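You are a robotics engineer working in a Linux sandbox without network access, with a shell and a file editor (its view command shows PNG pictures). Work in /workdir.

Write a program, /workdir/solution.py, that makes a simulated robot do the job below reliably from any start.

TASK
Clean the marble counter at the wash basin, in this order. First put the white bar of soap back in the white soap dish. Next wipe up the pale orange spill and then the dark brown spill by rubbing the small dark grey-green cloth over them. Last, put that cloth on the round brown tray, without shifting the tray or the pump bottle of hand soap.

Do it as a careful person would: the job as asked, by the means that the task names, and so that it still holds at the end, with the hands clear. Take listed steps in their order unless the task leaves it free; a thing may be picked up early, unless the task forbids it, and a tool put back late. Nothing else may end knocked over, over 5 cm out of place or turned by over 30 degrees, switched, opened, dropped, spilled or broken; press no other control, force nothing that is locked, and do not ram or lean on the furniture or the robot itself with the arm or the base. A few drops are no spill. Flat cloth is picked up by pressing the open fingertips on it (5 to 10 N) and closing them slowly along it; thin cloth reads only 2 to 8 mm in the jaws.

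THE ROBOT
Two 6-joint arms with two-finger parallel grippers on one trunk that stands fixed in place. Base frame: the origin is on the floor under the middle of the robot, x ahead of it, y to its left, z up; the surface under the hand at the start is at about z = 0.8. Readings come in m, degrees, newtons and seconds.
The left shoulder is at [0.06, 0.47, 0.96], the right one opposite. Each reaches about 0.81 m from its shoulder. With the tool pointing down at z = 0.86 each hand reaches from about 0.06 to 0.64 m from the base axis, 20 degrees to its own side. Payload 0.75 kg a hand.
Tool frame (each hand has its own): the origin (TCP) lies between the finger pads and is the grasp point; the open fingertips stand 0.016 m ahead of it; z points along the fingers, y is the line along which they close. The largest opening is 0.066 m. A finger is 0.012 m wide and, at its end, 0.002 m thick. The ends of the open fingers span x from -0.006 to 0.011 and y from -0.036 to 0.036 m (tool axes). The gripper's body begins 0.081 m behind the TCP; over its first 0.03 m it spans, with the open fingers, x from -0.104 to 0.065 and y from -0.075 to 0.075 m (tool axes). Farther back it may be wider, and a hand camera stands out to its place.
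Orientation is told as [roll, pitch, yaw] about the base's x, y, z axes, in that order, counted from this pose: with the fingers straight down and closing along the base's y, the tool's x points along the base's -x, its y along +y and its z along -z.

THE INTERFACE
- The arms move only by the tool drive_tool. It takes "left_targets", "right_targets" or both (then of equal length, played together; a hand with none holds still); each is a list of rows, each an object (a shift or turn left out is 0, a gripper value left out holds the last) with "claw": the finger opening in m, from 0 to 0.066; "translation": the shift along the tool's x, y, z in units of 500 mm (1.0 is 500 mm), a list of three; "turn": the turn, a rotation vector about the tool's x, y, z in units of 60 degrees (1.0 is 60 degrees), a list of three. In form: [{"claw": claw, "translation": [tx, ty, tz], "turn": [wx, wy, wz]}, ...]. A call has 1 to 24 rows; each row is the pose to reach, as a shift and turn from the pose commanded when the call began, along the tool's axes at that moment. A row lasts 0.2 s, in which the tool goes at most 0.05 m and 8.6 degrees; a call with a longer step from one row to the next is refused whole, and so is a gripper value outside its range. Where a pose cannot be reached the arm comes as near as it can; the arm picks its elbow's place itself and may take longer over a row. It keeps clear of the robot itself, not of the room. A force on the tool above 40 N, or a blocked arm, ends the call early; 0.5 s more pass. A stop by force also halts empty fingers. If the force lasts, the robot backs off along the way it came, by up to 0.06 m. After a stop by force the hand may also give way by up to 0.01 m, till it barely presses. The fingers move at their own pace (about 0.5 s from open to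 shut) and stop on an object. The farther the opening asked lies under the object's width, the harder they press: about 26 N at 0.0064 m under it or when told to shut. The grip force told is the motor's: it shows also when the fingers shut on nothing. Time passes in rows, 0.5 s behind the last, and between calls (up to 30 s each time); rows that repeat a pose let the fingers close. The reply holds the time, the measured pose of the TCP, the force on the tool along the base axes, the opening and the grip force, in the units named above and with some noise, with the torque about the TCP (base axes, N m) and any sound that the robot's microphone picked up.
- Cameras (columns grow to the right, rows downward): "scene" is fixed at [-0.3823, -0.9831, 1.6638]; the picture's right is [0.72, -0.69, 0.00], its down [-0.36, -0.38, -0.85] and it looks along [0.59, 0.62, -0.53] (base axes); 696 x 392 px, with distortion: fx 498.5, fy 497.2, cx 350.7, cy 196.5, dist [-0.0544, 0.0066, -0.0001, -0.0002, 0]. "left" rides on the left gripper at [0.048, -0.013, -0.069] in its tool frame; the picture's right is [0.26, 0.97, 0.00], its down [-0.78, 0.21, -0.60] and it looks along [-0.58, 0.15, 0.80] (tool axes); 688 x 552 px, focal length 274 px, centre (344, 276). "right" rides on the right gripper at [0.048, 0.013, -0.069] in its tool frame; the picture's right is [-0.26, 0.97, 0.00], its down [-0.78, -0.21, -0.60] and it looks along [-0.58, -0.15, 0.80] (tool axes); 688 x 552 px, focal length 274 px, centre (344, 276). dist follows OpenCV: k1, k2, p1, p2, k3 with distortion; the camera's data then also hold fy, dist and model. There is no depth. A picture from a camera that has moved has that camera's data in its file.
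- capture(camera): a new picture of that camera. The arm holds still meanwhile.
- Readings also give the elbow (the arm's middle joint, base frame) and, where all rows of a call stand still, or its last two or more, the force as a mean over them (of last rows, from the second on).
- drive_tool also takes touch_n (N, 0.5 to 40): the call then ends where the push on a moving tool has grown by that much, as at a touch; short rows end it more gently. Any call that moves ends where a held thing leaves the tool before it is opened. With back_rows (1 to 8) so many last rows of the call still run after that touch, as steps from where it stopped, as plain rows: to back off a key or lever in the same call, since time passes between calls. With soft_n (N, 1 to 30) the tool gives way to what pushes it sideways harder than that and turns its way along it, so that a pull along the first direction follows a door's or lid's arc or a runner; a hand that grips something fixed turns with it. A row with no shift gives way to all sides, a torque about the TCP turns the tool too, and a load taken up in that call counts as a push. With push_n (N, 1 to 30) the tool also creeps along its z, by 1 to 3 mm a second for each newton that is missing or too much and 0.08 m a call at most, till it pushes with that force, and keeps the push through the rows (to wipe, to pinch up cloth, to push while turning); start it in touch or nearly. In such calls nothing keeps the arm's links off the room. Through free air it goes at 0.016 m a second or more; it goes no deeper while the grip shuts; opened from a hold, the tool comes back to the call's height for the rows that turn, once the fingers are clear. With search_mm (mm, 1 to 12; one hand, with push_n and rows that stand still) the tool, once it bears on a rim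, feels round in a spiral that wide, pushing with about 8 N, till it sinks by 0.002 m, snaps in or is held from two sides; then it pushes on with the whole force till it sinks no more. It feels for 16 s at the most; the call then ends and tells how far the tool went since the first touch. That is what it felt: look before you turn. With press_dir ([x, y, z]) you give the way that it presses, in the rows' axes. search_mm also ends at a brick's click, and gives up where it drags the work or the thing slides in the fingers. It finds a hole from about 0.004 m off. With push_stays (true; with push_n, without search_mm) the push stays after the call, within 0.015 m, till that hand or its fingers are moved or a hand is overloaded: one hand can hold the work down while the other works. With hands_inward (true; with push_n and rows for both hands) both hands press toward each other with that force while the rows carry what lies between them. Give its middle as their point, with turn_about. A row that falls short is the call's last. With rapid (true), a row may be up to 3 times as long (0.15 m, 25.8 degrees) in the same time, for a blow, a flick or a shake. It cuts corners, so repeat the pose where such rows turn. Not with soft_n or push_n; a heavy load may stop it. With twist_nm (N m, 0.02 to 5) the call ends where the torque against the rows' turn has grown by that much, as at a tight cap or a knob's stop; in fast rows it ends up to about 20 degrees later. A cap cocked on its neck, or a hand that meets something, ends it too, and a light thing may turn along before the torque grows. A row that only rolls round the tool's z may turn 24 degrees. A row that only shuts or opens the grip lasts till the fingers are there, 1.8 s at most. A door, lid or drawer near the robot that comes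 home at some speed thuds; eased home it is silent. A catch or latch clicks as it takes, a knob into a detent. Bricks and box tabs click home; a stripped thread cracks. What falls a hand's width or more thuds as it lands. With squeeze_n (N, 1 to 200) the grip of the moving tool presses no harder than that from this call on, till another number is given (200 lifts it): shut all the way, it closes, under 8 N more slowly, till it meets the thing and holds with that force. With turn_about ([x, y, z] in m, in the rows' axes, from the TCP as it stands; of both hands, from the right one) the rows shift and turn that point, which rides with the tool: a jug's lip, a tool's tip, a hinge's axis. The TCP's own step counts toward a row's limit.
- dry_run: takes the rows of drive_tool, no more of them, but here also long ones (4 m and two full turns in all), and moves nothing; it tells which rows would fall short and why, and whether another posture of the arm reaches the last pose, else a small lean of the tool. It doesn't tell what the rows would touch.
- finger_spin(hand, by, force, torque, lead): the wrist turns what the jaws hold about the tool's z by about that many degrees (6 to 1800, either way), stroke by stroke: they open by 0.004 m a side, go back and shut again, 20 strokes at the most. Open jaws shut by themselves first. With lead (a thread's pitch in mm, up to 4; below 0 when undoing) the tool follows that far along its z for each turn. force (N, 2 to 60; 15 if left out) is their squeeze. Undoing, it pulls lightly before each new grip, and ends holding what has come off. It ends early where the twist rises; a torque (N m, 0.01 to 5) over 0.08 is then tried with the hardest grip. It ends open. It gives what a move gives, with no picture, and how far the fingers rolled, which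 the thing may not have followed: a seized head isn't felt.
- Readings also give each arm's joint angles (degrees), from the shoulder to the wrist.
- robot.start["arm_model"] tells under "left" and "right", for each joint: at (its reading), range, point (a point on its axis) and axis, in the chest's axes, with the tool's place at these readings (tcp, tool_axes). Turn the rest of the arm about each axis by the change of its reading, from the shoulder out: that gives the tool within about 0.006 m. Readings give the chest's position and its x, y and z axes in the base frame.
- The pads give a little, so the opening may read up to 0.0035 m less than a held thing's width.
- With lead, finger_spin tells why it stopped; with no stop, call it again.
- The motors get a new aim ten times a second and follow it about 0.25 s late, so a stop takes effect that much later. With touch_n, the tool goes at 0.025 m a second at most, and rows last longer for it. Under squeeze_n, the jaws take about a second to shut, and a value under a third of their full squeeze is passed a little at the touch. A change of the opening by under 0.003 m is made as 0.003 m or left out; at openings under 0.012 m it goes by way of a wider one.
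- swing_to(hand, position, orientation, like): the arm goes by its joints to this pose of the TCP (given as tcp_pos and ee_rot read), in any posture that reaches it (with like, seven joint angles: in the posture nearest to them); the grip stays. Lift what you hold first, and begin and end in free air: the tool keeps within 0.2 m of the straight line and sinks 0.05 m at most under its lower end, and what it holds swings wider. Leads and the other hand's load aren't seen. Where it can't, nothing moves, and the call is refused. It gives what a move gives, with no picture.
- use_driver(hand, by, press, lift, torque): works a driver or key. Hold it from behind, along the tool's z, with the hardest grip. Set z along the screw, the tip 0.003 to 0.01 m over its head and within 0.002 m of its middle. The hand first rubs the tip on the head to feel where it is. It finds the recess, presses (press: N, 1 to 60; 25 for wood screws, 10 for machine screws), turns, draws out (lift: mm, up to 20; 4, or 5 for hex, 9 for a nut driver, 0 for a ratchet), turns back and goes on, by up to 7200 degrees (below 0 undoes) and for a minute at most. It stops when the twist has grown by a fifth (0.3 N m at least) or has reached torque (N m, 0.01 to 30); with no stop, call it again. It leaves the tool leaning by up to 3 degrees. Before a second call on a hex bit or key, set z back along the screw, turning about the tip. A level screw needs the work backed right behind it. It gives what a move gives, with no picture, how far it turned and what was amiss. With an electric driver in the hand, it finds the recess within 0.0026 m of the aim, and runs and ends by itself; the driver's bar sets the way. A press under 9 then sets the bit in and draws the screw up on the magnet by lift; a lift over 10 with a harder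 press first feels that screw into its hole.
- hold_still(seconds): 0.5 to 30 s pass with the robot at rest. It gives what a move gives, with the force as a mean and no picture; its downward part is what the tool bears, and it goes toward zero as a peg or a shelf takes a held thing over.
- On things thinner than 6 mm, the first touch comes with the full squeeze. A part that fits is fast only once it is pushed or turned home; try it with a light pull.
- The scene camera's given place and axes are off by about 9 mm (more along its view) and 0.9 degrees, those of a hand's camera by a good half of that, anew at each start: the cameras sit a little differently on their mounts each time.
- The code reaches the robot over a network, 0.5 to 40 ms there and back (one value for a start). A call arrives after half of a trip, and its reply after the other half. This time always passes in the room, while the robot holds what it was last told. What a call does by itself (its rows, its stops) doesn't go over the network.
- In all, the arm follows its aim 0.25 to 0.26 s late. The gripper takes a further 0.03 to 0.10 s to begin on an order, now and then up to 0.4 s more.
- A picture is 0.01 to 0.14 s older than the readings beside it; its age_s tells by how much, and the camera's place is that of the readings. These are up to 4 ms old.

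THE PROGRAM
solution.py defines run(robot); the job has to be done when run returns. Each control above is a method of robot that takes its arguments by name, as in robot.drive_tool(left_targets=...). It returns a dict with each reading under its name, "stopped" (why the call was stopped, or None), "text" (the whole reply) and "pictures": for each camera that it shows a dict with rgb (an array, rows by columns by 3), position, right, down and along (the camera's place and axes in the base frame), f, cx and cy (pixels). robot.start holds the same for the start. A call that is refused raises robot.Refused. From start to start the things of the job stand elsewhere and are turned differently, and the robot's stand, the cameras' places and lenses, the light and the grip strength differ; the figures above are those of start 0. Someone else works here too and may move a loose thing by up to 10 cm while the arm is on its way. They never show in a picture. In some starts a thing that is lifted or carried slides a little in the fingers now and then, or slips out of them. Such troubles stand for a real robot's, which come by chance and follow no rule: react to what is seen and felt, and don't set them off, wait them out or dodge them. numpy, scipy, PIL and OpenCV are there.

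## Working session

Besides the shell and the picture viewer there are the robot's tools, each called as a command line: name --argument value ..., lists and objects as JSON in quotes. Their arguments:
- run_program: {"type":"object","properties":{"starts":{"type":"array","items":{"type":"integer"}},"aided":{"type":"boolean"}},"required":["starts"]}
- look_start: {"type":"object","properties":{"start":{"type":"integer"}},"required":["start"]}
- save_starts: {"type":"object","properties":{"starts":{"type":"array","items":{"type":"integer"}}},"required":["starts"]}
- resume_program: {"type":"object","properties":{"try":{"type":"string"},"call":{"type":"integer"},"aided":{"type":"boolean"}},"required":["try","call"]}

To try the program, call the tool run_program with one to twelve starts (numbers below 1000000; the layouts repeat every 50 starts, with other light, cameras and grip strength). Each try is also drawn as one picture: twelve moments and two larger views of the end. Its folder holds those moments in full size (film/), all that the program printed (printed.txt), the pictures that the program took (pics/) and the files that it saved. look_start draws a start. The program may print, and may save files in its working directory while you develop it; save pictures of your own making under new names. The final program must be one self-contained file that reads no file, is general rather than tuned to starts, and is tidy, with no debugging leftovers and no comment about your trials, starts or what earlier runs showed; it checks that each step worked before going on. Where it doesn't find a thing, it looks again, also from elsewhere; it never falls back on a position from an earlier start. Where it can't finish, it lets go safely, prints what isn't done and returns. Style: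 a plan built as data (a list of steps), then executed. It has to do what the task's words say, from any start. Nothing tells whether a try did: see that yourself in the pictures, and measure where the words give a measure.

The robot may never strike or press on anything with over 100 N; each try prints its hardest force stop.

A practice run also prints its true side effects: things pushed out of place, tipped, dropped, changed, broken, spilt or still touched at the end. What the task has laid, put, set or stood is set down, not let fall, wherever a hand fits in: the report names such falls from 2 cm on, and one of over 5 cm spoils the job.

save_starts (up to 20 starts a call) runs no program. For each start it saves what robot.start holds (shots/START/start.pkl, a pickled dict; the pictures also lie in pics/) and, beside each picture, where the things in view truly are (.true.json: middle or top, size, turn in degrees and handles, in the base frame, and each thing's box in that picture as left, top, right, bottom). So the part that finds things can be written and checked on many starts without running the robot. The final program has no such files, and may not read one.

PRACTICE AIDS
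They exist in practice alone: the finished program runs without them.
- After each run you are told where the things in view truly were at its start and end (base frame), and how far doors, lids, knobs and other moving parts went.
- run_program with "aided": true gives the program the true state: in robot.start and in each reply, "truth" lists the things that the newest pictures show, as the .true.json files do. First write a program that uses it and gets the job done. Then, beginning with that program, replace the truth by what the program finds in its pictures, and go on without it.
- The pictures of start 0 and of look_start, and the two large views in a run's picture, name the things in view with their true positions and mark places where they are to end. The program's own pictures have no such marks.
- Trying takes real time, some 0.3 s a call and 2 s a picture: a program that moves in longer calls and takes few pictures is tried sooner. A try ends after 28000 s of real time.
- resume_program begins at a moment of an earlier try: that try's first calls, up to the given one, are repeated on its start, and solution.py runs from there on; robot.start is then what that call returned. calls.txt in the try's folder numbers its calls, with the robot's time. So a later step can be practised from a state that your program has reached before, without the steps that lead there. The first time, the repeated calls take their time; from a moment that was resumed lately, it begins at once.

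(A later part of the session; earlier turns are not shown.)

```bash
cd /workdir; ls; ls dev runs; wc -l dev/*.py; cat dev/main.py
```

```text
dev
pics
runs
shots
solution.py
start0
viz
dev:
base.py
e1.py
e2.py
e3.py
e4.py
main.py
show.py
tools.py
vis0.py
wrap.py

runs:
002_start0
003_start1
004_start1
005_start6
005_start8
   63 dev/base.py
   15 dev/e1.py
   24 dev/e2.py
   15 dev/e3.py
   34 dev/e4.py
  578 dev/main.py
   10 dev/show.py
   37 dev/tools.py
   93 dev/vis0.py
   41 dev/wrap.py
  910 total
"""Clean the counter at the wash basin.

The right hand puts the soap in its dish. The left hand pinches up the cloth, rubs out the orange
and then the brown spill, and lays the cloth on the tray, while the right hand's camera checks
the work. Everything is found in the hand cameras' pictures, by its colour against the marble and
by its size. Lengths are in metres, angles in degrees, places in the base frame.

A pose is [x, y, z, lean about x, lean about y, yaw]; all angles zero is straight down.
"""
from collections import namedtuple
from itertools import combinations

import cv2
import numpy as np
from numpy.linalg import norm
from scipy import ndimage, sparse
from scipy.optimize import least_squares
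from scipy.spatial.transform import Rotation

UP = np.array([0.0, 0.0, 1.0])
DOWN = np.diag([-1.0, 1.0, -1.0])   # the tool's axes when it points straight down
OPEN = 0.066                        # widest opening
TIP = 0.016                         # from the TCP to the fingertips
TIP_CORNERS = np.array([[0.0095, -0.0335, TIP], [0.0095, 0.0335, TIP]])

COUNTER = 0.80
HIGH = 1.09                         # a TCP at this height clears all that stands on the counter
CARRY = 0.90                        # height of the TCP with something in the hand
DISH_FLOOR = 0.010
BOTTLE_RADIUS, BOTTLE_HEIGHT = 0.033, 0.19
TRAY_FLOOR_RADIUS = 0.12
CLOTH_MIDDLE = 0.012                # height of the lying cloth's middle
CLOTH_RADIUS = 0.06

# Where a hand looks from when it searches: distance from its shoulder, bearing toward the
# robot's middle, lean.
LOOKOUTS = [(0.32, 0, -15), (0.44, 0, -5), (0.35, 35, 0), (0.47, 25, 5), (0.47, 52, 5),
            (0.38, -25, -10), (0.50, 0, 20), (0.30, 55, -5), (0.50, -20, 15)]


class Setback(Exception):
    """An attempt at a step has failed; the step may be tried again."""


# ---------------------------------------------------------------------------------- geometry

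def heading(angle):
    return np.array([np.cos(np.radians(angle)), np.sin(np.radians(angle))])


def angle_of(vector):
    return np.degrees(np.arctan2(vector[1], vector[0]))


def nearest_turn(angle, wish, period=180):
    """The angle, give or take whole periods, that is nearest to the wish."""
    return wish + (angle - wish + period / 2) % period - period / 2


def turn(vector):
    return Rotation.from_rotvec(vector, degrees=True).as_matrix()


def axes_of(pose):
    return turn([pose[3], pose[4], 0]) @ turn([0, 0, pose[5]]) @ DOWN


def pose_of(position, axes):
    hinge = np.cross(-UP, axes[:, 2])
    lean = hinge / max(norm(hinge), 1e-9) * np.degrees(np.arctan2(norm(hinge), -axes[2, 2]))
    return np.r_[position, lean[:2], angle_of((turn(-lean) @ axes @ DOWN)[:, 0])]


def shifted(pose, shift):
    return pose + np.r_[shift, 0, 0, 0]


def rounded_ring(half_length, half_width, radius, z, inset=0.0):
    """Points round a level rectangle with rounded corners."""
    angles = np.concatenate([np.linspace(a, a + 90, 10) for a in (0, 90, 180, 270)])
    corners = np.repeat([[1, 1], [-1, 1], [-1, -1], [1, -1]], 10, axis=0)
    ring = corners * [half_length - radius, half_width - radius] + (radius - inset) * heading(angles).T
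    return np.c_[ring, np.full(len(ring), z)]


def outside_hull(hull_points, points):
    """How far each point lies outside the convex hull; negative inside."""
    hull = hull_points[cv2.convexHull(hull_points.astype(np.float32), returnPoints=False)[:, 0]]
    edges = np.roll(hull, -1, axis=0) - hull
    normals = edges[:, ::-1] * [1, -1] / np.maximum(norm(edges, axis=1), 1e-9)[:, None]
    return (points @ normals.T - (normals * hull).sum(1)).max(1)


def disc(radius):
    return cv2.getStructuringElement(cv2.MORPH_ELLIPSE, (2 * radius + 1,) * 2)


def grown(mask, radius):
    return cv2.dilate(mask.astype(np.uint8), disc(radius)) > 0


def without_specks(mask, radius):
    return cv2.morphologyEx(mask.astype(np.uint8), cv2.MORPH_OPEN, disc(radius)) > 0


def blobs(mask, least):
    """The connected parts of a mask with at least so many cells, largest first."""
    count, labels, stats, _ = cv2.connectedComponentsWithStats(mask.astype(np.uint8))
    areas = stats[:, cv2.CC_STAT_AREA]
    return [labels == i for i in sorted(range(1, count), key=lambda i: -areas[i]) if areas[i] >= least]


def grid(middle, half, cell):
    """Places (x, y) on a square grid."""
    steps = np.arange(-half, half + cell / 2, cell)
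    return np.stack(np.meshgrid(middle[0] + steps, middle[1] + steps, indexing="ij"), axis=-1)


def at_height(places, z):
    places = np.asarray(places)[..., :2]
    return np.concatenate([places, np.full(places.shape[:-1] + (1,), z)], axis=-1)


# A rigid thing: points of its hull round its origin, and that origin's height over the counter.
Solid = namedtuple("Solid", "name hull height colour")
# What a picture showed of a thing; `cells` are the places that a flat thing covers.
Seen = namedtuple("Seen", "at yaw cells", defaults=(0.0, None))

SOAP = Solid("soap", np.vstack([rounded_ring(0.0439, 0.0277, 0.0225, side * z, inset)
                                for z, inset in ((0.002, 0), (0.007, 0.0006), (0.011, 0.0024),
                                                 (0.014, 0.005), (0.015, 0.008))
                                for side in (-1, 1)]), 0.015, "white")
DISH = Solid("dish", np.vstack([rounded_ring(0.0625, 0.045, 0.026, 0),
                                rounded_ring(0.0625, 0.045, 0.026, -0.023, 0.014)]), 0.024, "white")
TRAY = Solid("tray", np.vstack([rounded_ring(0.139, 0.139, 0.139, 0),
                                rounded_ring(0.139, 0.139, 0.139, -0.023, 0.012)]), 0.024, "dark")
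ORANGE, BROWN = "pale orange spill", "dark brown spill"


# ------------------------------------------------------------------------------------ cameras

class Camera:
    """A hand's camera. It learns its place on the hand from the fingertips in its pictures, and
    the hand's true turn and height from things that it has seen from several poses."""

    def __init__(self, data, pose):
        tool = axes_of(pose)
        self.given_place = tool.T @ (data["position"] - pose[:3])
        self.place = self.given_place
        self.axes = Rotation.from_matrix(
            tool.T @ np.column_stack([data["right"], data["down"], data["along"]])).as_matrix()
        self.focal = np.array([data["f"], data.get("fy", data["f"])])
        self.centre = np.array([data["cx"], data["cy"]]) - 0.5
        self.marble = None
        self.brightest = -np.inf
        self.fingers = np.zeros(data["rgb"].shape[:2], bool)
        self.sightings = []
        self.error = np.zeros(6)

    def tones(self, data):
        """Redness, blueness and lightness of each pixel, as logarithms, relative to the marble."""
        rgb = data["rgb"]
        if "dist" in data:
            lens = np.vstack([np.c_[np.diag(self.focal), self.centre], UP])
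            rgb = cv2.undistort(rgb, lens, np.asarray(data["dist"], float))
        red, green, blue = cv2.split(np.log(cv2.GaussianBlur(rgb.astype(np.float32), (0, 0), 0.9) + 4))
        tones = np.dstack([red - green, blue - green, green])
        sample = tones[::4, ::4].reshape(-1, 3)
        sample = sample[sample[:, 2] > np.percentile(sample[:, 2], 55)]
        if self.marble is None:
            upper = tones[:len(tones) // 2:4, ::4].reshape(-1, 3)
            self.marble = np.median(upper[upper[:, 2] > np.percentile(upper[:, 2], 55)], axis=0)
        alike = sample[norm(sample[:, :2] - self.marble[:2], axis=1) < 0.07]
        return tones - (np.median(alike, axis=0) if len(alike) > 200 else self.marble), rgb

    def pixels(self, local):
        return local[..., :2] / np.maximum(local[..., 2:], 1e-3) * self.focal + self.centre

    def learn_fingers(self, light):
        """What stays dark in all pictures of the open hand is finger; its corners fix the camera."""
        self.brightest = np.maximum(self.brightest, light)
        dark = self.brightest < -0.6
        self.fingers = grown(without_specks(dark, 2), 3)
        corners = []
        for corner in TIP_CORNERS:
            column, row = self.pixels((corner - self.given_place) @ self.axes).astype(int)
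            window = np.zeros_like(dark)
            window[max(row - 55, 0):row + 55, max(column - 55, 0):column + 55] = True
            parts = blobs(dark & window, 100)
            if not parts:
                return
            points = np.argwhere(parts[0])[:, ::-1]
            inward = 0.8 if corner[1] * self.given_place[1] > 0 else 0.3
            ahead = points @ [-np.sign(corner[1]) * inward, -np.sqrt(1 - inward ** 2)]
            corners.append(points[ahead > ahead.max() - 0.8].mean(0))
        fit = least_squares(lambda place: (self.pixels((TIP_CORNERS - place) @ self.axes) - corners).ravel(),
                            self.given_place, x_scale=1e-3)
        if np.abs(fit.fun).max() < 2 and norm(fit.x - self.given_place) < 0.025:
            self.place = fit.x

    def tool(self, pose, error=None):
        """The true place and axes of the tool that reads this pose."""
        error = self.error if error is None else error
        return pose[:3] + error[5] * UP, turn([*error[3:5], 0]) @ axes_of(pose) @ turn(error[:3])

    def frame(self, pose, error=None):
        position, axes = self.tool(pose, error)
        return position + axes @ self.place, axes @ self.axes

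    def landing(self, pose, rays, z, error=None):
        """Where rays, given in the camera's axes, meet the level z."""
        origin, axes = self.frame(pose, error)
        rays = rays @ axes.T
        return origin + rays * (z - origin[2]) / np.minimum(rays[..., 2:], -1e-3)

    def learn_error(self):
        """Choose the hand's error so that sightings of one thing agree. Pairs that disagree
        widely count little, as the thing may have been moved in between."""
        sightings = self.sightings[-24:]
        pairs = np.array([(i, j) for i, j in combinations(range(len(sightings)), 2)
                          if sightings[i].name == sightings[j].name])
        if not len(pairs):
            return
        spread = np.array([3, 3, 3, 1, 1, 0.004])
        blur = np.array([s.blur for s in sightings])
        allowed = np.hypot(*blur[pairs.T])[:, None]

        def misfit(scaled, tolerance):
            places = np.array([self.landing(s.pose, s.ray, s.z, scaled * spread)[:2] for s in sightings])
            gaps = (places[pairs[:, 0]] - places[pairs[:, 1]]) / allowed
            return np.r_[(gaps / np.sqrt(1 + (gaps ** 2).sum(1, keepdims=True) / tolerance ** 2)).ravel(), scaled]

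        scaled = self.error / spread
        for tolerance in (6, 3):
            scaled = least_squares(misfit, scaled, args=(tolerance,), max_nfev=8).x
        self.error = scaled * spread


Sighting = namedtuple("Sighting", "name pose ray z blur")


class Picture:
    """One picture of a hand's camera, sorted into colours."""

    def __init__(self, camera, data, pose, hand_open):
        self.camera, self.pose = camera, pose
        tones, rgb = camera.tones(data)
        red, blue, light = self.red, self.blue, self.light = np.moveaxis(tones, 2, 0)
        if hand_open:
            camera.learn_fingers(light)
        self.hidden = camera.fingers.copy() if hand_open else grown(light < -1.0, 3)
        self.hidden[[0, 1, -2, -1]] = self.hidden[:, [0, 1, -2, -1]] = True
        self.glare = grown((rgb.min(2) > 235) & (light > 0.2), 6)
        self.marble = (np.abs(red) < 0.07) & (np.abs(blue) < 0.08) & (light > -0.42)
        self.white = without_specks((blue > 0.125) & (np.abs(red) < 0.2) & (light > -0.9), 2)
        self.dark = (light < -0.8) | ((light < -0.2) & (np.hypot(red, blue) > 0.12))

    def project(self, points):
        origin, axes = self.camera.frame(self.pose)
        return self.camera.pixels((points - origin) @ axes)

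    def landing(self, pixels, z):
        rays = at_height((pixels - self.camera.centre) / self.camera.focal, 1.0)
        return self.camera.landing(self.pose, rays, z)

    def from_above(self, image, places, z):
        """The image's values at places on the level z; 0 where they are out of view."""
        pixels = np.clip(self.project(at_height(places, z)), -10, 5000).astype(np.float32)
        return cv2.remap(image.astype(np.float32), pixels[..., 0], pixels[..., 1], cv2.INTER_LINEAR)

    def covers(self, mask, places, z):
        return self.from_above(mask, places, z) > 0.5

    def silhouette(self, points):
        mask = np.zeros(self.hidden.shape, np.uint8)
        cv2.fillConvexPoly(mask, cv2.convexHull(np.clip(self.project(points), -3000, 3000).astype(np.int32)), 1)
        return mask > 0

    def surroundings(self, cell):
        """The places that the camera looks down on steeply enough."""
        origin, axes = self.camera.frame(self.pose)
        height = origin[2] - COUNTER
        return grid(origin[:2] + 0.4 * height * axes[:2, 2], 0.12 + 1.1 * height, cell)

    def landmark(self, name, point, blur):
        """Learn from a sighting, and return the point as it lies by what was learnt."""
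        origin, axes = self.camera.frame(self.pose)
        ray = (point - origin) @ axes
        blur += 0.006 * norm(ray) ** 2 / (origin[2] - point[2])
        self.camera.sightings.append(Sighting(name, self.pose, ray, point[2], blur))
        self.camera.learn_error()
        return self.camera.landing(self.pose, ray, point[2])


# ------------------------------------------------------------------------------ finding things

def fit_outline(picture, solid, at, axes, spread):
    """Shift and turn a solid, by about `spread` along and round its axes, till its silhouette
    lies on the edges of its colour. Returns its place, its axes and the share of the
    silhouette's length that is matched."""
    contours, _ = cv2.findContours((getattr(picture, solid.colour) & ~picture.hidden).astype(np.uint8),
                                   cv2.RETR_EXTERNAL, cv2.CHAIN_APPROX_NONE)
    edges = np.vstack([c[:, 0] for c in contours] + [np.zeros((0, 2), int)])
    edges = edges[~grown(picture.hidden, 2)[edges[:, 1], edges[:, 0]]]
    pixel = norm(at - picture.camera.frame(picture.pose)[0]) / picture.camera.focal[0]

    def placed(scaled):
        change = scaled * spread
        return at + axes @ change[:3], axes @ turn(change[3:])

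    def outline(scaled):
        origin, turned = placed(scaled)
        return picture.project(origin + solid.hull @ turned.T)

    scaled = np.zeros(6)
    for gate in (0.010, 0.004):
        near = edges[np.abs(outside_hull(outline(scaled), edges)) < gate / pixel + 2]
        if len(near) < 30:
            return at, axes, 0.0
        near = near[::1 + len(near) // 120]
        scaled = least_squares(lambda s: np.r_[outside_hull(outline(s), near) + 0.5, s], scaled,
                               loss="cauchy", f_scale=1 + 0.2 * gate / pixel, max_nfev=15).x
    matched = np.abs(outside_hull(outline(scaled), edges) + 0.5) < 1.2 + 0.0007 / pixel
    length = cv2.arcLength(cv2.convexHull(outline(scaled).astype(np.float32)), True)
    return *placed(scaled), matched.sum() / (0.9 * length)


def find_solid(picture, solid):
    """Match the solid's ground plan in the view from above, then fit its silhouette."""
    z = COUNTER + solid.height
    half_length, half_width = solid.hull[:, :2].max(0)
    cell = max(0.003, half_length / 25)
    places = picture.surroundings(cell)
    evidence = picture.from_above((2.0 * getattr(picture, solid.colour) - 1) * ~picture.hidden, places, z)
    patch = grid((0, 0), cell * round((half_length + 0.035) / cell), cell)
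    score, yaws = np.full(evidence.shape, -2.0), np.zeros(evidence.shape)
    for yaw in range(0, 180, 10) if half_length > half_width else [0]:
        gap = outside_hull((solid.hull @ turn([0, 0, yaw]).T)[:, :2], patch.reshape(-1, 2)).reshape(patch.shape[:2])
        inside, ring = gap < -0.003, (gap > 0.007) & (gap < 0.018)
        match = cv2.filter2D(evidence, -1, inside / inside.sum() - ring / ring.sum(), borderType=cv2.BORDER_CONSTANT)
        yaws[match > score] = yaw
        score = np.maximum(score, match)
    for _ in range(3):
        best = np.unravel_index(score.argmax(), score.shape)
        if score[best] < 1.0:
            break
        at, axes, matched = fit_outline(picture, solid, at_height(places[best], z), turn([0, 0, yaws[best]]),
                                        np.array([0.03, 0.03, 0.008, 1, 1, 15]))
        origin = picture.camera.frame(picture.pose)[0]
        if matched > 0.45 and abs(at[2] - z) < 0.005 + 0.1 * (origin[2] - z):
            at = picture.landing(picture.project(at), z)
            return Seen(picture.landmark(solid.name, at, 0.001 / min(matched, 1) ** 2), angle_of(axes[:, 0]))
        score[norm(places - places[best], axis=-1) < half_length] = -2
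    return None


def find_bottle(picture):
    """The pump bottle, by the round part of its mint green head."""
    mint = without_specks((picture.red < -0.25) & (picture.blue > -0.02) & (picture.blue < 0.3)
                          & (picture.light > -0.25) & ~picture.hidden, 2)
    for head in blobs(mint, 100):
        depth = ndimage.distance_transform_edt(head)
        at = picture.landing(np.argwhere(depth > 0.8 * depth.max()).mean(0)[::-1], COUNTER + BOTTLE_HEIGHT)
        origin, axes = picture.camera.frame(picture.pose)
        if 0.008 < depth.max() * ((at - origin) @ axes[:, 2]) / picture.camera.focal[0] < 0.035:
            return Seen(at)
    return None


def bottle_hull(bottle, margin):
    radius = BOTTLE_RADIUS + margin
    return np.vstack([rounded_ring(radius, radius, radius, z) + at_height(bottle.at, COUNTER)
                      for z in (0, BOTTLE_HEIGHT)])


def flat_things(picture, mask, ground, z, least, most):
    """The parts of a mask that lie on the given ground and cover a fitting area, largest first:
    for each its places, the share of its rim that is in view, and its lightness."""
    cell = 0.002
    places = picture.surroundings(cell)
    visible = picture.covers(~picture.hidden, places, z)
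    ground = picture.covers(ground, places, z)
    light = picture.from_above(picture.light, places, z)
    for blob in blobs(picture.covers(mask & ~picture.hidden, places, z), least / cell ** 2):
        blob = ndimage.binary_fill_holes(blob)
        rim, ring = grown(blob, 2) & ~blob, grown(blob, 8) & ~grown(blob, 4) & visible
        if blob.sum() * cell ** 2 < most and ring.any() and ground[ring].mean() > 0.55:
            cut = blob[[0, -1]].any() or blob[:, [0, -1]].any()
            yield places[blob], 0.0 if cut else visible[rim].mean(), np.median(light[blob])


def find_spill(picture, name):
    stained = without_specks((picture.red > 0.11) & (picture.blue < -0.1), 1)
    for cells, in_view, light in flat_things(picture, stained, picture.marble | picture.glare, COUNTER, 8e-4, 0.012):
        _, sides, _ = cv2.minAreaRect(cells.astype(np.float32))
        if in_view > 0.97 and max(sides) < 2 * min(sides) and (light > -0.6) == (name == ORANGE):
            middle = cells.mean(0)
            at = picture.landmark(name, at_height(middle, COUNTER), 0.002)
            return Seen(at, cells=cells - middle + at[:2])
    return None


def find_cloth(picture, bottle):
    red, blue = (cv2.GaussianBlur(tone, (0, 0), 1.5) for tone in (picture.red, picture.blue))
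    green = (red < -0.075) & (red > -0.27) & (blue > -0.04) & (blue < 0.17) & (picture.light < -0.1)
    green = without_specks(~without_specks(~without_specks(green, 1), 3), 3)
    green &= ~picture.silhouette(bottle_hull(bottle, 0.008))
    z = COUNTER + CLOTH_MIDDLE
    ground = picture.marble | picture.glare | (np.hypot(red, blue) < 0.06)
    ground |= picture.dark & (norm(picture.landing(np.indices(red.shape)[::-1].transpose(1, 2, 0), z)[..., :2]
                                   - bottle.at[:2], axis=-1) < 0.2)
    for cells, in_view, _ in flat_things(picture, green, ground, z, 0.003, 0.06):
        if in_view > 0.7:
            _, sides, angle = cv2.minAreaRect(cells.astype(np.float32))
            at = at_height(cells.mean(0), z)
            if in_view > 0.97:
                at = picture.landmark("cloth", at, 0.005)
            return Seen(at, angle + 90 * (sides[0] < sides[1]), cells - cells.mean(0) + at[:2])
    return None


# --------------------------------------------------------------------------------------- arms

class Arm:
    """One arm with its hand and camera. `aim` is the pose last commanded."""

    def __init__(self, job, side):
        self.job, self.side = job, side
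        start = job.robot.start
        model = start["arm_model"][side]
        shoulder, elbow, wrist = np.array(model["point"])[[1, 3, 5]]
        self.shoulder = shoulder + start["chest position"]
        self.span = 0.98 * (norm(elbow - shoulder) + norm(wrist - elbow))
        self.hand_length = norm(model["tcp"] - wrist)
        self.aim = self.pose
        self.holding = False
        self.camera = Camera(start["pictures"][side], self.pose)
        self.pictures = []

    @property
    def pose(self):
        reading = self.job.reading
        axes = Rotation.from_euler("xyz", reading[self.side + "_ee_rot"], degrees=True).as_matrix() @ DOWN
        return pose_of(reading[self.side + "_tcp_pos"], axes)

    @property
    def width(self):
        return self.job.reading[self.side + "_grip_width"]

    def bearing(self, place):
        return angle_of(place[:2] - self.shoulder[:2])

    def lean_for(self, point, least=0, back=0.0):
        """The least lean away from the shoulder with which the hand reaches a point, or stands
        `back` from it along the fingers."""
        leans = np.arange(least, 90)
        out = norm(point[:2] - self.shoulder[:2]) - (self.hand_length + back) * np.sin(np.radians(leans))
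        up = point[2] - self.shoulder[2] + (self.hand_length + back) * np.cos(np.radians(leans))
        fitting = leans[np.hypot(out, up) <= self.span]
        return fitting[0] if len(fitting) else 90

    def pose_at(self, point, yaw=None, lean=0, back=0.0):
        """A pose at a point, or `back` from it along the fingers, that leans at least as given."""
        bearing = self.bearing(point)
        lean = self.lean_for(point, lean, back)
        if lean > 60:
            raise Setback(f"the {self.side} hand doesn't reach {np.round(point, 2)}")
        pose = np.r_[point, lean * heading(bearing - 90), bearing if yaw is None else yaw]
        return shifted(pose, -back * axes_of(pose)[:, 2])

    def call(self, tool, **arguments):
        """Call a tool that moves this arm. Returns whether it ended at a touch that was asked for."""
        reading = self.job.reading = getattr(self.job.robot, tool)(**arguments)
        if reading["stopped"]:
            self.aim = self.pose
        if self.holding and (self.width < 0.001 or "left the" in (reading["stopped"] or "").replace("left hand", "")):
            self.holding = False
            raise Setback(f"the {self.side} hand lost what it held")
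        if reading["stopped"] and "touch_n" not in arguments:
            raise Setback(reading["stopped"])
        return bool(reading["stopped"])

    def play(self, poses, claws=None, **options):
        """Play poses as rows, in as many calls as they need."""
        for first in range(0, len(poses), 24):
            origin, axes = self.aim[:3], axes_of(self.aim)
            part = poses[first:first + 24]
            rows = [{"translation": ((pose[:3] - origin) @ axes / 0.5).tolist(),
                     "turn": (Rotation.from_matrix(axes.T @ axes_of(pose)).as_rotvec(degrees=True) / 60).tolist()}
                    for pose in part]
            for row, claw in zip(rows, [] if claws is None else claws[first:]):
                row["claw"] = float(claw)
            if "push_n" in options:
                options["press_dir"] = (-UP @ axes).tolist()
            self.aim = part[-1]
            if self.call("drive_tool", **{self.side + "_targets": rows}, **options):
                return True
        return False

    def move(self, *waypoints, step=0.035, rest=1, **options):
        """Go straight from waypoint to waypoint, `step` a row at most, then rest for some rows."""
        poses = [self.aim]
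        for waypoint in waypoints:
            change = waypoint - poses[-1]
            count = int(np.ceil(max(norm(change[:3]) / step, norm(change[3:]) / 7, 1)))
            poses += list(np.linspace(poses[-1], waypoint, count + 1)[1:])
        return self.play(poses[1:] + [poses[-1]] * rest, **options)

    def steer(self, *waypoints, **options):
        """Like move, but making up for how far the soft joints now hang off their aim."""
        lag = np.clip(self.aim[:3] - self.pose[:3], -0.012, 0.012)
        return self.move(*[shifted(waypoint, lag) for waypoint in waypoints], **options)

    def travel(self, pose):
        """Take the empty hand to a pose, over the top of everything."""
        way = []
        if norm(pose[:2] - self.aim[:2]) > 0.12 or abs(pose[5] - self.aim[5]) > 40:
            way = [self.raised(end) for end in (self.aim, pose) if end[2] < HIGH - 0.03]
        self.move(*way, pose, step=0.045)

    def raised(self, pose):
        """The pose at the safe height, drawn back toward the shoulder if the arm is too short."""
        pose = np.r_[pose[:2], HIGH, pose[3:]]
        wrist = pose[:3] - self.hand_length * axes_of(pose)[:, 2] - self.shoulder
        excess = norm(wrist[:2]) - np.sqrt(self.span ** 2 - wrist[2] ** 2)
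        return shifted(pose, np.r_[-max(excess, 0) * heading(angle_of(wrist)), 0])

    def grip(self, claw, **options):
        if claw >= self.width:
            self.holding = False
        self.play([self.aim] * 3, [claw] * 3, **options)

    def lower(self, pose, expected):
        """Go down toward a pose till something bears the hand. Joint friction can feign a touch,
        so one above the expected height counts only if the hand gets no further."""
        for _ in range(4):
            before = self.pose[2]
            if not self.move(pose, step=0.005, rest=0, touch_n=6):
                return
            if self.pose[2] < expected + 0.003 or self.pose[2] > before - 0.001:
                return

    def rise(self, z):
        """Lift the hand after a push, which leaves the true aim lower than the one kept here,
        and set the aim anew."""
        goal = np.r_[self.aim[:2], z, self.aim[3:]]
        goal = self.pose_at(goal[:3], goal[5], norm(goal[3:5]))
        for _ in range(4):
            missing = z - self.pose[2]
            if missing < 0.025:
                break
            self.move(np.r_[goal[:2], self.aim[2] + missing, goal[3:]], step=0.02, rest=0)
        self.aim = goal
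        self.call("swing_to", hand=self.side, position=goal[:3].tolist(),
                  orientation=Rotation.from_matrix(axes_of(goal) @ DOWN).as_euler("xyz", degrees=True).tolist(),
                  like=self.job.reading[self.side + "_joint angles"])

    def look(self):
        data = self.job.robot.capture(camera=self.side)["pictures"][self.side]
        picture = Picture(self.camera, data, self.pose, self.width > OPEN - 0.0015)
        self.pictures = self.pictures[-11:] + [picture]
        return picture

    def lookouts(self):
        inward = -np.sign(self.shoulder[1])
        return [self.pose_at(at_height(self.shoulder[:2] + distance * heading(inward * bearing), HIGH), lean=lean)
                for distance, bearing, lean in LOOKOUTS]

    def search(self, name, finder, near=None):
        """Look for a thing from one lookout after another, first from those nearest to where it
        was last seen, or else to the hand."""
        near = self.pose if near is None else near
        for pose in sorted(self.lookouts(), key=lambda pose: norm(pose[:2] - near[:2])):
            self.travel(pose)
            seen = finder(self.look())
            if seen and self.lean_for(seen.at) <= 60:
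                return seen
        raise Setback(f"the {name} wasn't found")
```

```bash
cd /workdir; cat dev/wrap.py dev/tools.py dev/show.py /tmp/off.py
```

```text
import pickle as _pickle, time as _time, traceback as _tb
_OUT = open('out.txt', 'w')
def say(*a): print(*a, file=_OUT, flush=True)
np.set_printoptions(precision=4, suppress=True, linewidth=220)
class _Proxy:
    def __init__(s, r): s._r = r; s.start = r.start; s.Refused = r.Refused; s.log = [('start', {}, r.start)]
    def __getattr__(s, name):
        def f(**kw):
            o = getattr(s._r, name)(**kw); s.log.append((name, kw, o)); n = len(s.log) - 1
            if name == 'capture': say(f'  #{n} capture', kw['camera'])
            elif 'left_tcp_pos' in o:
                h = kw.get('hand') or ('left' if 'left_targets' in kw else 'right')
                opt = {k: v for k, v in kw.items() if k.endswith('_n')}
                say(f'  #{n} t{o["time"]}', name[:5], h[0], len(kw.get(h + '_targets', [])), opt or '', o[h + '_tcp_pos'], o[h + '_ee_rot'], 'F', o[h + '_contact_force'], 'w', o[h + '_grip_width'], o['stopped'] or '', o.get('sound', '') or '')
            return o
        return f
def _trace(name):
    g = globals()[name]
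    def f(picture, *a, **k):
        t = _time.process_time(); r = g(picture, *a, **k)
        tag = a[0].name if a and hasattr(a[0], 'name') else (a[0] if a and isinstance(a[0], str) else '')
        if isinstance(r, Seen): say('     ', name, tag, r.at, round(float(r.yaw), 1), '' if r.cells is None else len(r.cells), 'err', np.r_[picture.camera.error[:5], picture.camera.error[5] * 1e3].round(1), 'mount', ((picture.camera.place - picture.camera.given_place) * 1e3).round(1), 'cpu %.1f' % (_time.process_time() - t))
        else: say('     ', name, tag, r if r is None or np.size(r) < 8 else np.shape(r))
        return r
    globals()[name] = f
for _n in ('find_solid', 'find_bottle', 'find_spill', 'find_cloth', 'held_soap', 'soap_in_dish', 'stains'):
    if _n in globals(): _trace(_n)
_print = print
def print(*a, **k):
    _print(*a, **k)
    if 'file' not in k: _print('>>>', *a, file=_OUT, flush=True)
_run = run
def run(robot):
    p = _Proxy(robot)
    try: _run(p)
    finally:
        for n, k, o in p.log:
            for c in o.get('pictures', {}).values(): c['rgb'] = cv2.imencode('.png', c['rgb'])[1]
        _pickle.dump(p.log, open('log.pkl', 'wb'))
import cv2, numpy as np, pickle, json, glob
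from scipy.spatial.transform import Rotation as Rot
np.set_printoptions(precision=4,suppress=True,linewidth=200)
R0=np.diag([-1.,1,-1])
def proj(p,P):
    R=np.array([p['right'],p['down'],p['along']]); q=(np.asarray(P)-p['position'])@R.T
    x=q[...,0]/q[...,2]; y=q[...,1]/q[...,2]
    if 'dist' in p:
        k1,k2,p1,p2,k3=p['dist']; r2=x*x+y*y; s=1+k1*r2+k2*r2*r2+k3*r2**3
        x,y=x*s+2*p1*x*y+p2*(r2+2*x*x), y*s+p1*(r2+2*y*y)+2*p2*x*y
    return np.stack([x*p['f']+p['cx'], y*p.get('fy',p['f'])+p['cy']],-1)
def rect(c,size,yaw,z):
    a=np.radians(yaw); u=np.array([np.cos(a),np.sin(a)]); v=np.array([-u[1],u[0]])
    return np.array([[*(np.array(c[:2])+i*u*size[0]/2+j*v*size[1]/2),z] for i,j in((1,1),(1,-1),(-1,-1),(-1,1))])
def overlay(p,truth):
    im=p['rgb'][:,:,::-1].copy()
    def pl(P,col=(0,255,0)):
        if ((P-p['position'])@p['along']).min()>0.01: cv2.polylines(im,[np.round(proj(p,P)*16).astype(np.int32)],True,col,1,cv2.LINE_AA,4)
    for t in truth:
        if 'centre' not in t: continue
        if t['name']=='bar of soap': pl(rect(t['centre'],t['size'],t['yaw'],t['centre'][2]))
        if t['name']=='soap dish': pl(rect(t['centre'],t['size'],t['yaw'],0.824))
        if t['name']=='round tray':
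            a=np.linspace(0,2*np.pi,60); pl(np.stack([t['centre'][0]+.139*np.cos(a),t['centre'][1]+.139*np.sin(a),a*0+.824],1))
        if t['name']=='cleaning cloth': pl(np.array(t['corners']))
    return im
def sheet(ims,path,cols=3,scale=1):
    h=max(i.shape[0] for i in ims); w=max(i.shape[1] for i in ims)
    ims=[cv2.copyMakeBorder(i,0,h-i.shape[0],0,w-i.shape[1],0) for i in ims]
    while len(ims)%cols: ims.append(ims[0]*0)
    M=np.vstack([np.hstack(ims[i:i+cols]) for i in range(0,len(ims),cols)])
    if scale!=1: M=cv2.resize(M,None,fx=scale,fy=scale,interpolation=cv2.INTER_AREA if scale<1 else cv2.INTER_CUBIC)
    cv2.imwrite(path,M)
def label(im,s):
    cv2.putText(im,str(s),(8,24),0,0.7,(0,255,255),2); return im
def load(run):
    return pickle.load(open(glob.glob(f'/workdir/runs/{run}*/log.pkl')[0],'rb'))
import sys; sys.path.insert(0,'/workdir/dev')
from tools import *
run=sys.argv[1]; cams=sys.argv[2].split(','); lo=int(sys.argv[3]) if len(sys.argv)>3 else 0; hi=int(sys.argv[4]) if len(sys.argv)>4 else 9999
scale=float(sys.argv[5]) if len(sys.argv)>5 else 0.6
ims=[]
for f in sorted(glob.glob(f'/workdir/runs/{run}*/pics/*.png')):
    b=f.split('/')[-1][:-4]; n,c=b.split('_')
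    if c in cams and lo<=int(n)<=hi: ims.append(label(cv2.imread(f),b))
sheet(ims,'/workdir/viz/a.png',cols=max(2,int(round(2.4/scale))) if len(ims)>1 else 1,scale=scale)
print(len(ims))
import sys,time; sys.path.insert(0,'dev')
from main import *
import pickle, json
np.set_printoptions(precision=4,suppress=True,linewidth=200)
from tools import load
def rp(o,h): return pose_of(o[h+'_tcp_pos'],Rotation.from_euler('xyz',o[h+'_ee_rot'],degrees=True).as_matrix()@DOWN)
def err(s,t):
    if s is None: return '-'
    return f"{((s.at[:2]-t['centre'][:2])*1e3).round(1)} {nearest_turn(s.yaw-t.get('yaw',0),0):.1f}"
for r in('005_start6','005_start8'):
    L=load(r); T=L[0][2]['truth']; g=lambda n:[t for t in T if t['name']==n and 'centre' in t][0]
    cam=Camera(L[0][2]['pictures']['right'],rp(L[0][2],'right'))
    for i,(n,k,o,_) in enumerate(L):
        if 'left_tcp_pos' in o: last=o
        if 'right' in o.get('pictures',{}) and i<45:
            t=time.time(); P=Picture(cam,o['pictures']['right'],rp(last,'right'),last['right_grip_width']>.064)
            print(r,i,'soap',err(find_solid(P,SOAP),g('bar of soap')),'dish',err(find_solid(P,DISH),g('soap dish')),'tray',err(find_solid(P,TRAY),g('round tray')),'bottle',err(find_bottle(P),g('hand soap bottle')),np.r_[cam.error[:5],cam.error[5]*1e3].round(1),((cam.place-cam.given_place)*1e3).round(1),'%.1f'%(time.time()-t))
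for s in range(20):
    d=pickle.load(open(f'shots/{s}/start.pkl','rb')); T=sum([json.load(open(f'shots/{s}/pics/000_{c}.true.json'))['things'] for c in('scene','left','right')],[]); g=lambda n:([t for t in T if t['name']==n and 'centre' in t]+[dict(centre=[0,0])])[0]
    cam=Camera(d['pictures']['right'],rp(d,'right')); P=Picture(cam,d['pictures']['right'],rp(d,'right'),True)
    row=['soap',err(find_solid(P,SOAP),g('bar of soap')),'dish',err(find_solid(P,DISH),g('soap dish')),'tray',err(find_solid(P,TRAY),g('round tray')),'bottle',err(find_bottle(P),g('hand soap bottle'))]
    cam=Camera(d['pictures']['left'],rp(d,'left')); P=Picture(cam,d['pictures']['left'],rp(d,'left'),True)
    for n in(ORANGE,BROWN):
        x=find_spill(P,n); row+=[n[:6],'-' if x is None else f"{(x.at[:2]-g('round tray')['centre'][:2]+[.38,-.22]).round(3)} {len(x.cells)*.04:.0f}"]
    print(s,*row)
```

View /workdir/start0/pics/000_scene.png

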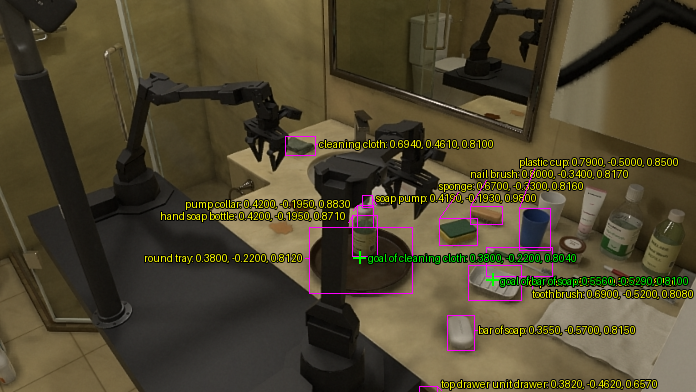

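```bash
cd /workdir; python dev/show.py 005_start6 right,left 0 99 0.5; ls runs/005_start6/pics | tr '\n' ' '; cat dev/e4.py dev/base.py
```

```text
17
000_left.json 000_left.png 000_right.json 000_right.png 000_scene.json 000_scene.png 003_right.json 003_right.png 007_right.json 007_right.png 009_right.json 009_right.png 011_right.json 011_right.png 015_right.json 015_right.png 017_right.json 017_right.png 019_right.json 019_right.png 039_right.json 039_right.png 043_right.json 043_right.png 045_right.json 045_right.png 047_right.json 047_right.png 051_right.json 051_right.png 053_right.json 053_right.png 063_right.json 063_right.png 068_right.json 068_right.png def run(robot):
    d = Dev(robot); h = 'right'
    try:
        so = thing(robot.start, 'bar of soap'); di = thing(robot.start, 'soap dish', 'top')
        c = np.array(so['centre']); yaw = wrap(so['yaw']); e = np.array(di['top']); yd = wrap(di['yaw'])
        p, R = d.pose(h)
        d.go(h, [p[0], p[1], 1.10], orient())
        d.go(h, [0.38, -0.5, 1.08], orient(0, -15)); d.snap(h)
        d.wait(h); d.wait(h, 2); d.snap(h)
        d.swing(h, [0.38, -0.5, 1.0], orient(0, -15)); d.snap(h)
        d.go(h, [0.38, -0.5, 1.0], orient(0, -15), claw=0.0, hold=4); d.snap(h)
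        d.go(h, [0.38, -0.5, 1.0], orient(0, -15), claw=0.066, hold=4)
        R = orient(yaw)
        for z in (0.15, 0.09, 0.05):
            d.go(h, c + [0, 0, z], R); d.snap(h)
        for dv in ([0.002, 0, 0], [0.004, 0, 0], [0.008, 0, 0], [0.004, 0, 0], [0, 0, 0], [-0.004, 0, 0], [0, 0.004, 0], [0, 0.008, 0], [0, 0.004, 0], [0, 0, 0], [0, -0.004, 0], [0, 0, 0.004], [0, 0, 0.008], [0, 0, 0.004], [0, 0, 0]):
            say(dv); d.go(h, c + [0, 0, 0.05] + dv, R)
        d.wait(h, 2); d.snap(h)
        R2 = orient(yd)
        d.go(h, c + [0, 0, 0.12], R)
        for z in (0.16, 0.10, 0.06):
            d.go(h, e + [0, 0, z], R2); d.snap(h)
        d.go(h, e + [0, 0, 0.16], R2)
        q = np.array([c[0] + 0.02, c[1] - 0.11, 0.0])
        d.go(h, q + [0, 0, 0.95], orient()); d.snap(h)
        d.go(h, q + [0, 0, 0.85], orient()); d.snap(h)
        for z in np.arange(0.835, 0.785, -0.007):
            say('z', z); d.go(h, q + [0, 0, z], orient(), hold=2)
        d.snap(h)
        d.go(h, q + [0, 0, 0.85], orient(), hold=2)
        say('touch'); d.go(h, q + [0, 0, 0.78], orient(), step=0.005, touch_n=4); say(d.last['text'])
        d.go(h, q + [0, 0, 0.85], orient(), hold=2); d.snap(h)
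    finally:
        d.save()
import pickle, time
import numpy as np, cv2
from scipy.spatial.transform import Rotation as Rot
np.set_printoptions(precision=4, suppress=True, linewidth=200)
R0 = np.diag([-1., 1, -1])
SH = {'left': np.array([0.06, 0.47, 0.96]), 'right': np.array([0.06, -0.47, 0.96])}
_LOG = open('out.txt', 'w')
def say(*a): print(*a, file=_LOG, flush=True)
def rz(a): return Rot.from_euler('z', a, degrees=True).as_matrix()
def ry(a): return Rot.from_euler('y', a, degrees=True).as_matrix()
def orient(yaw=0, tilt=0, az=None):
    if az is None: az = yaw
    return rz(az) @ ry(-tilt) @ rz(yaw - az) @ R0
class Dev:
    def __init__(s, robot):
        s.r = robot; s.last = robot.start; s.cmd = {h: s.pose(h) for h in SH}; s.log = [('start', {}, robot.start, dict(s.cmd))]
    def pose(s, h):
        return np.array(s.last[h + '_tcp_pos']), Rot.from_euler('xyz', s.last[h + '_ee_rot'], degrees=True).as_matrix() @ R0
    def call(s, name, **kw):
        out = getattr(s.r, name)(**kw)
        if 'left_tcp_pos' in out: s.last = out
        s.log.append((name, kw, out, dict(s.cmd)))
        return out
    def show(s, h, tag=''):
        o = s.last; p, R = s.pose(h); pc, Rc = s.cmd[h]
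        say(tag, 't', o['time'], h[0], o[h + '_tcp_pos'], 'e', np.round((p - pc) * 1000, 1), np.round(Rot.from_matrix(R @ Rc.T).as_rotvec(degrees=True), 1), 'F', o[h + '_contact_force'], 'w', o[h + '_grip_width'], o[h + '_grip_force'], o['stopped'] or '')
    def rows(s, h, way, step=0.035, turn=7):
        p, R = s.cmd[h]; rows = []
        for p1, R1 in way:
            p1 = np.array(p1, float); R1 = R if R1 is None else R1
            w = Rot.from_matrix(R.T @ R1).as_rotvec()
            n = max(1, int(np.ceil(max(np.linalg.norm(p1 - p) / step, np.degrees(np.linalg.norm(w)) / turn))))
            for i in range(1, n + 1):
                rows.append((p + (p1 - p) * i / n, R @ Rot.from_rotvec(w * i / n).as_matrix()))
            p, R = p1, R1
        return rows
    def move(s, h, way, claw=None, step=0.035, turn=7, hold=0, **kw):
        rows = s.rows(h, way, step, turn); rows += [rows[-1]] * hold
        for k in range(0, len(rows), 24):
            out = []; p0, Ra = s.cmd[h]
            for p, R in rows[k:k + 24]:
                row = {'translation': (Ra.T @ (p - p0) / 0.5).tolist(), 'turn': (Rot.from_matrix(Ra.T @ R).as_rotvec(degrees=True) / 60).tolist()}
                if claw is not None: row['claw'] = claw
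                out.append(row)
            s.cmd[h] = (p, R)
            o = s.call('drive_tool', **{h + '_targets': out}, **kw)
            if o['stopped']: break
        return o
    def go(s, h, p, R=None, **kw):
        o = s.move(h, [(p, R)], **kw); s.show(h, 'go'); return o
    def swing(s, h, p, R):
        s.cmd[h] = (np.array(p, float), R)
        o = s.call('swing_to', hand=h, position=list(map(float, p)), orientation=Rot.from_matrix(R @ R0.T).as_euler('xyz', degrees=True).tolist()); s.show(h, 'swing'); return o
    def wait(s, h, t=0.5):
        s.call('hold_still', seconds=t); s.show(h, 'wait')
    def snap(s, cam):
        return s.call('capture', camera=cam)
    def save(s):
        pickle.dump(s.log, open('log.pkl', 'wb'))
def thing(o, name, key='centre'):
    for t in o['truth']:
        if t['name'] == name and key in t: return t
def wrap(a): return (a + 90) % 180 - 90
```

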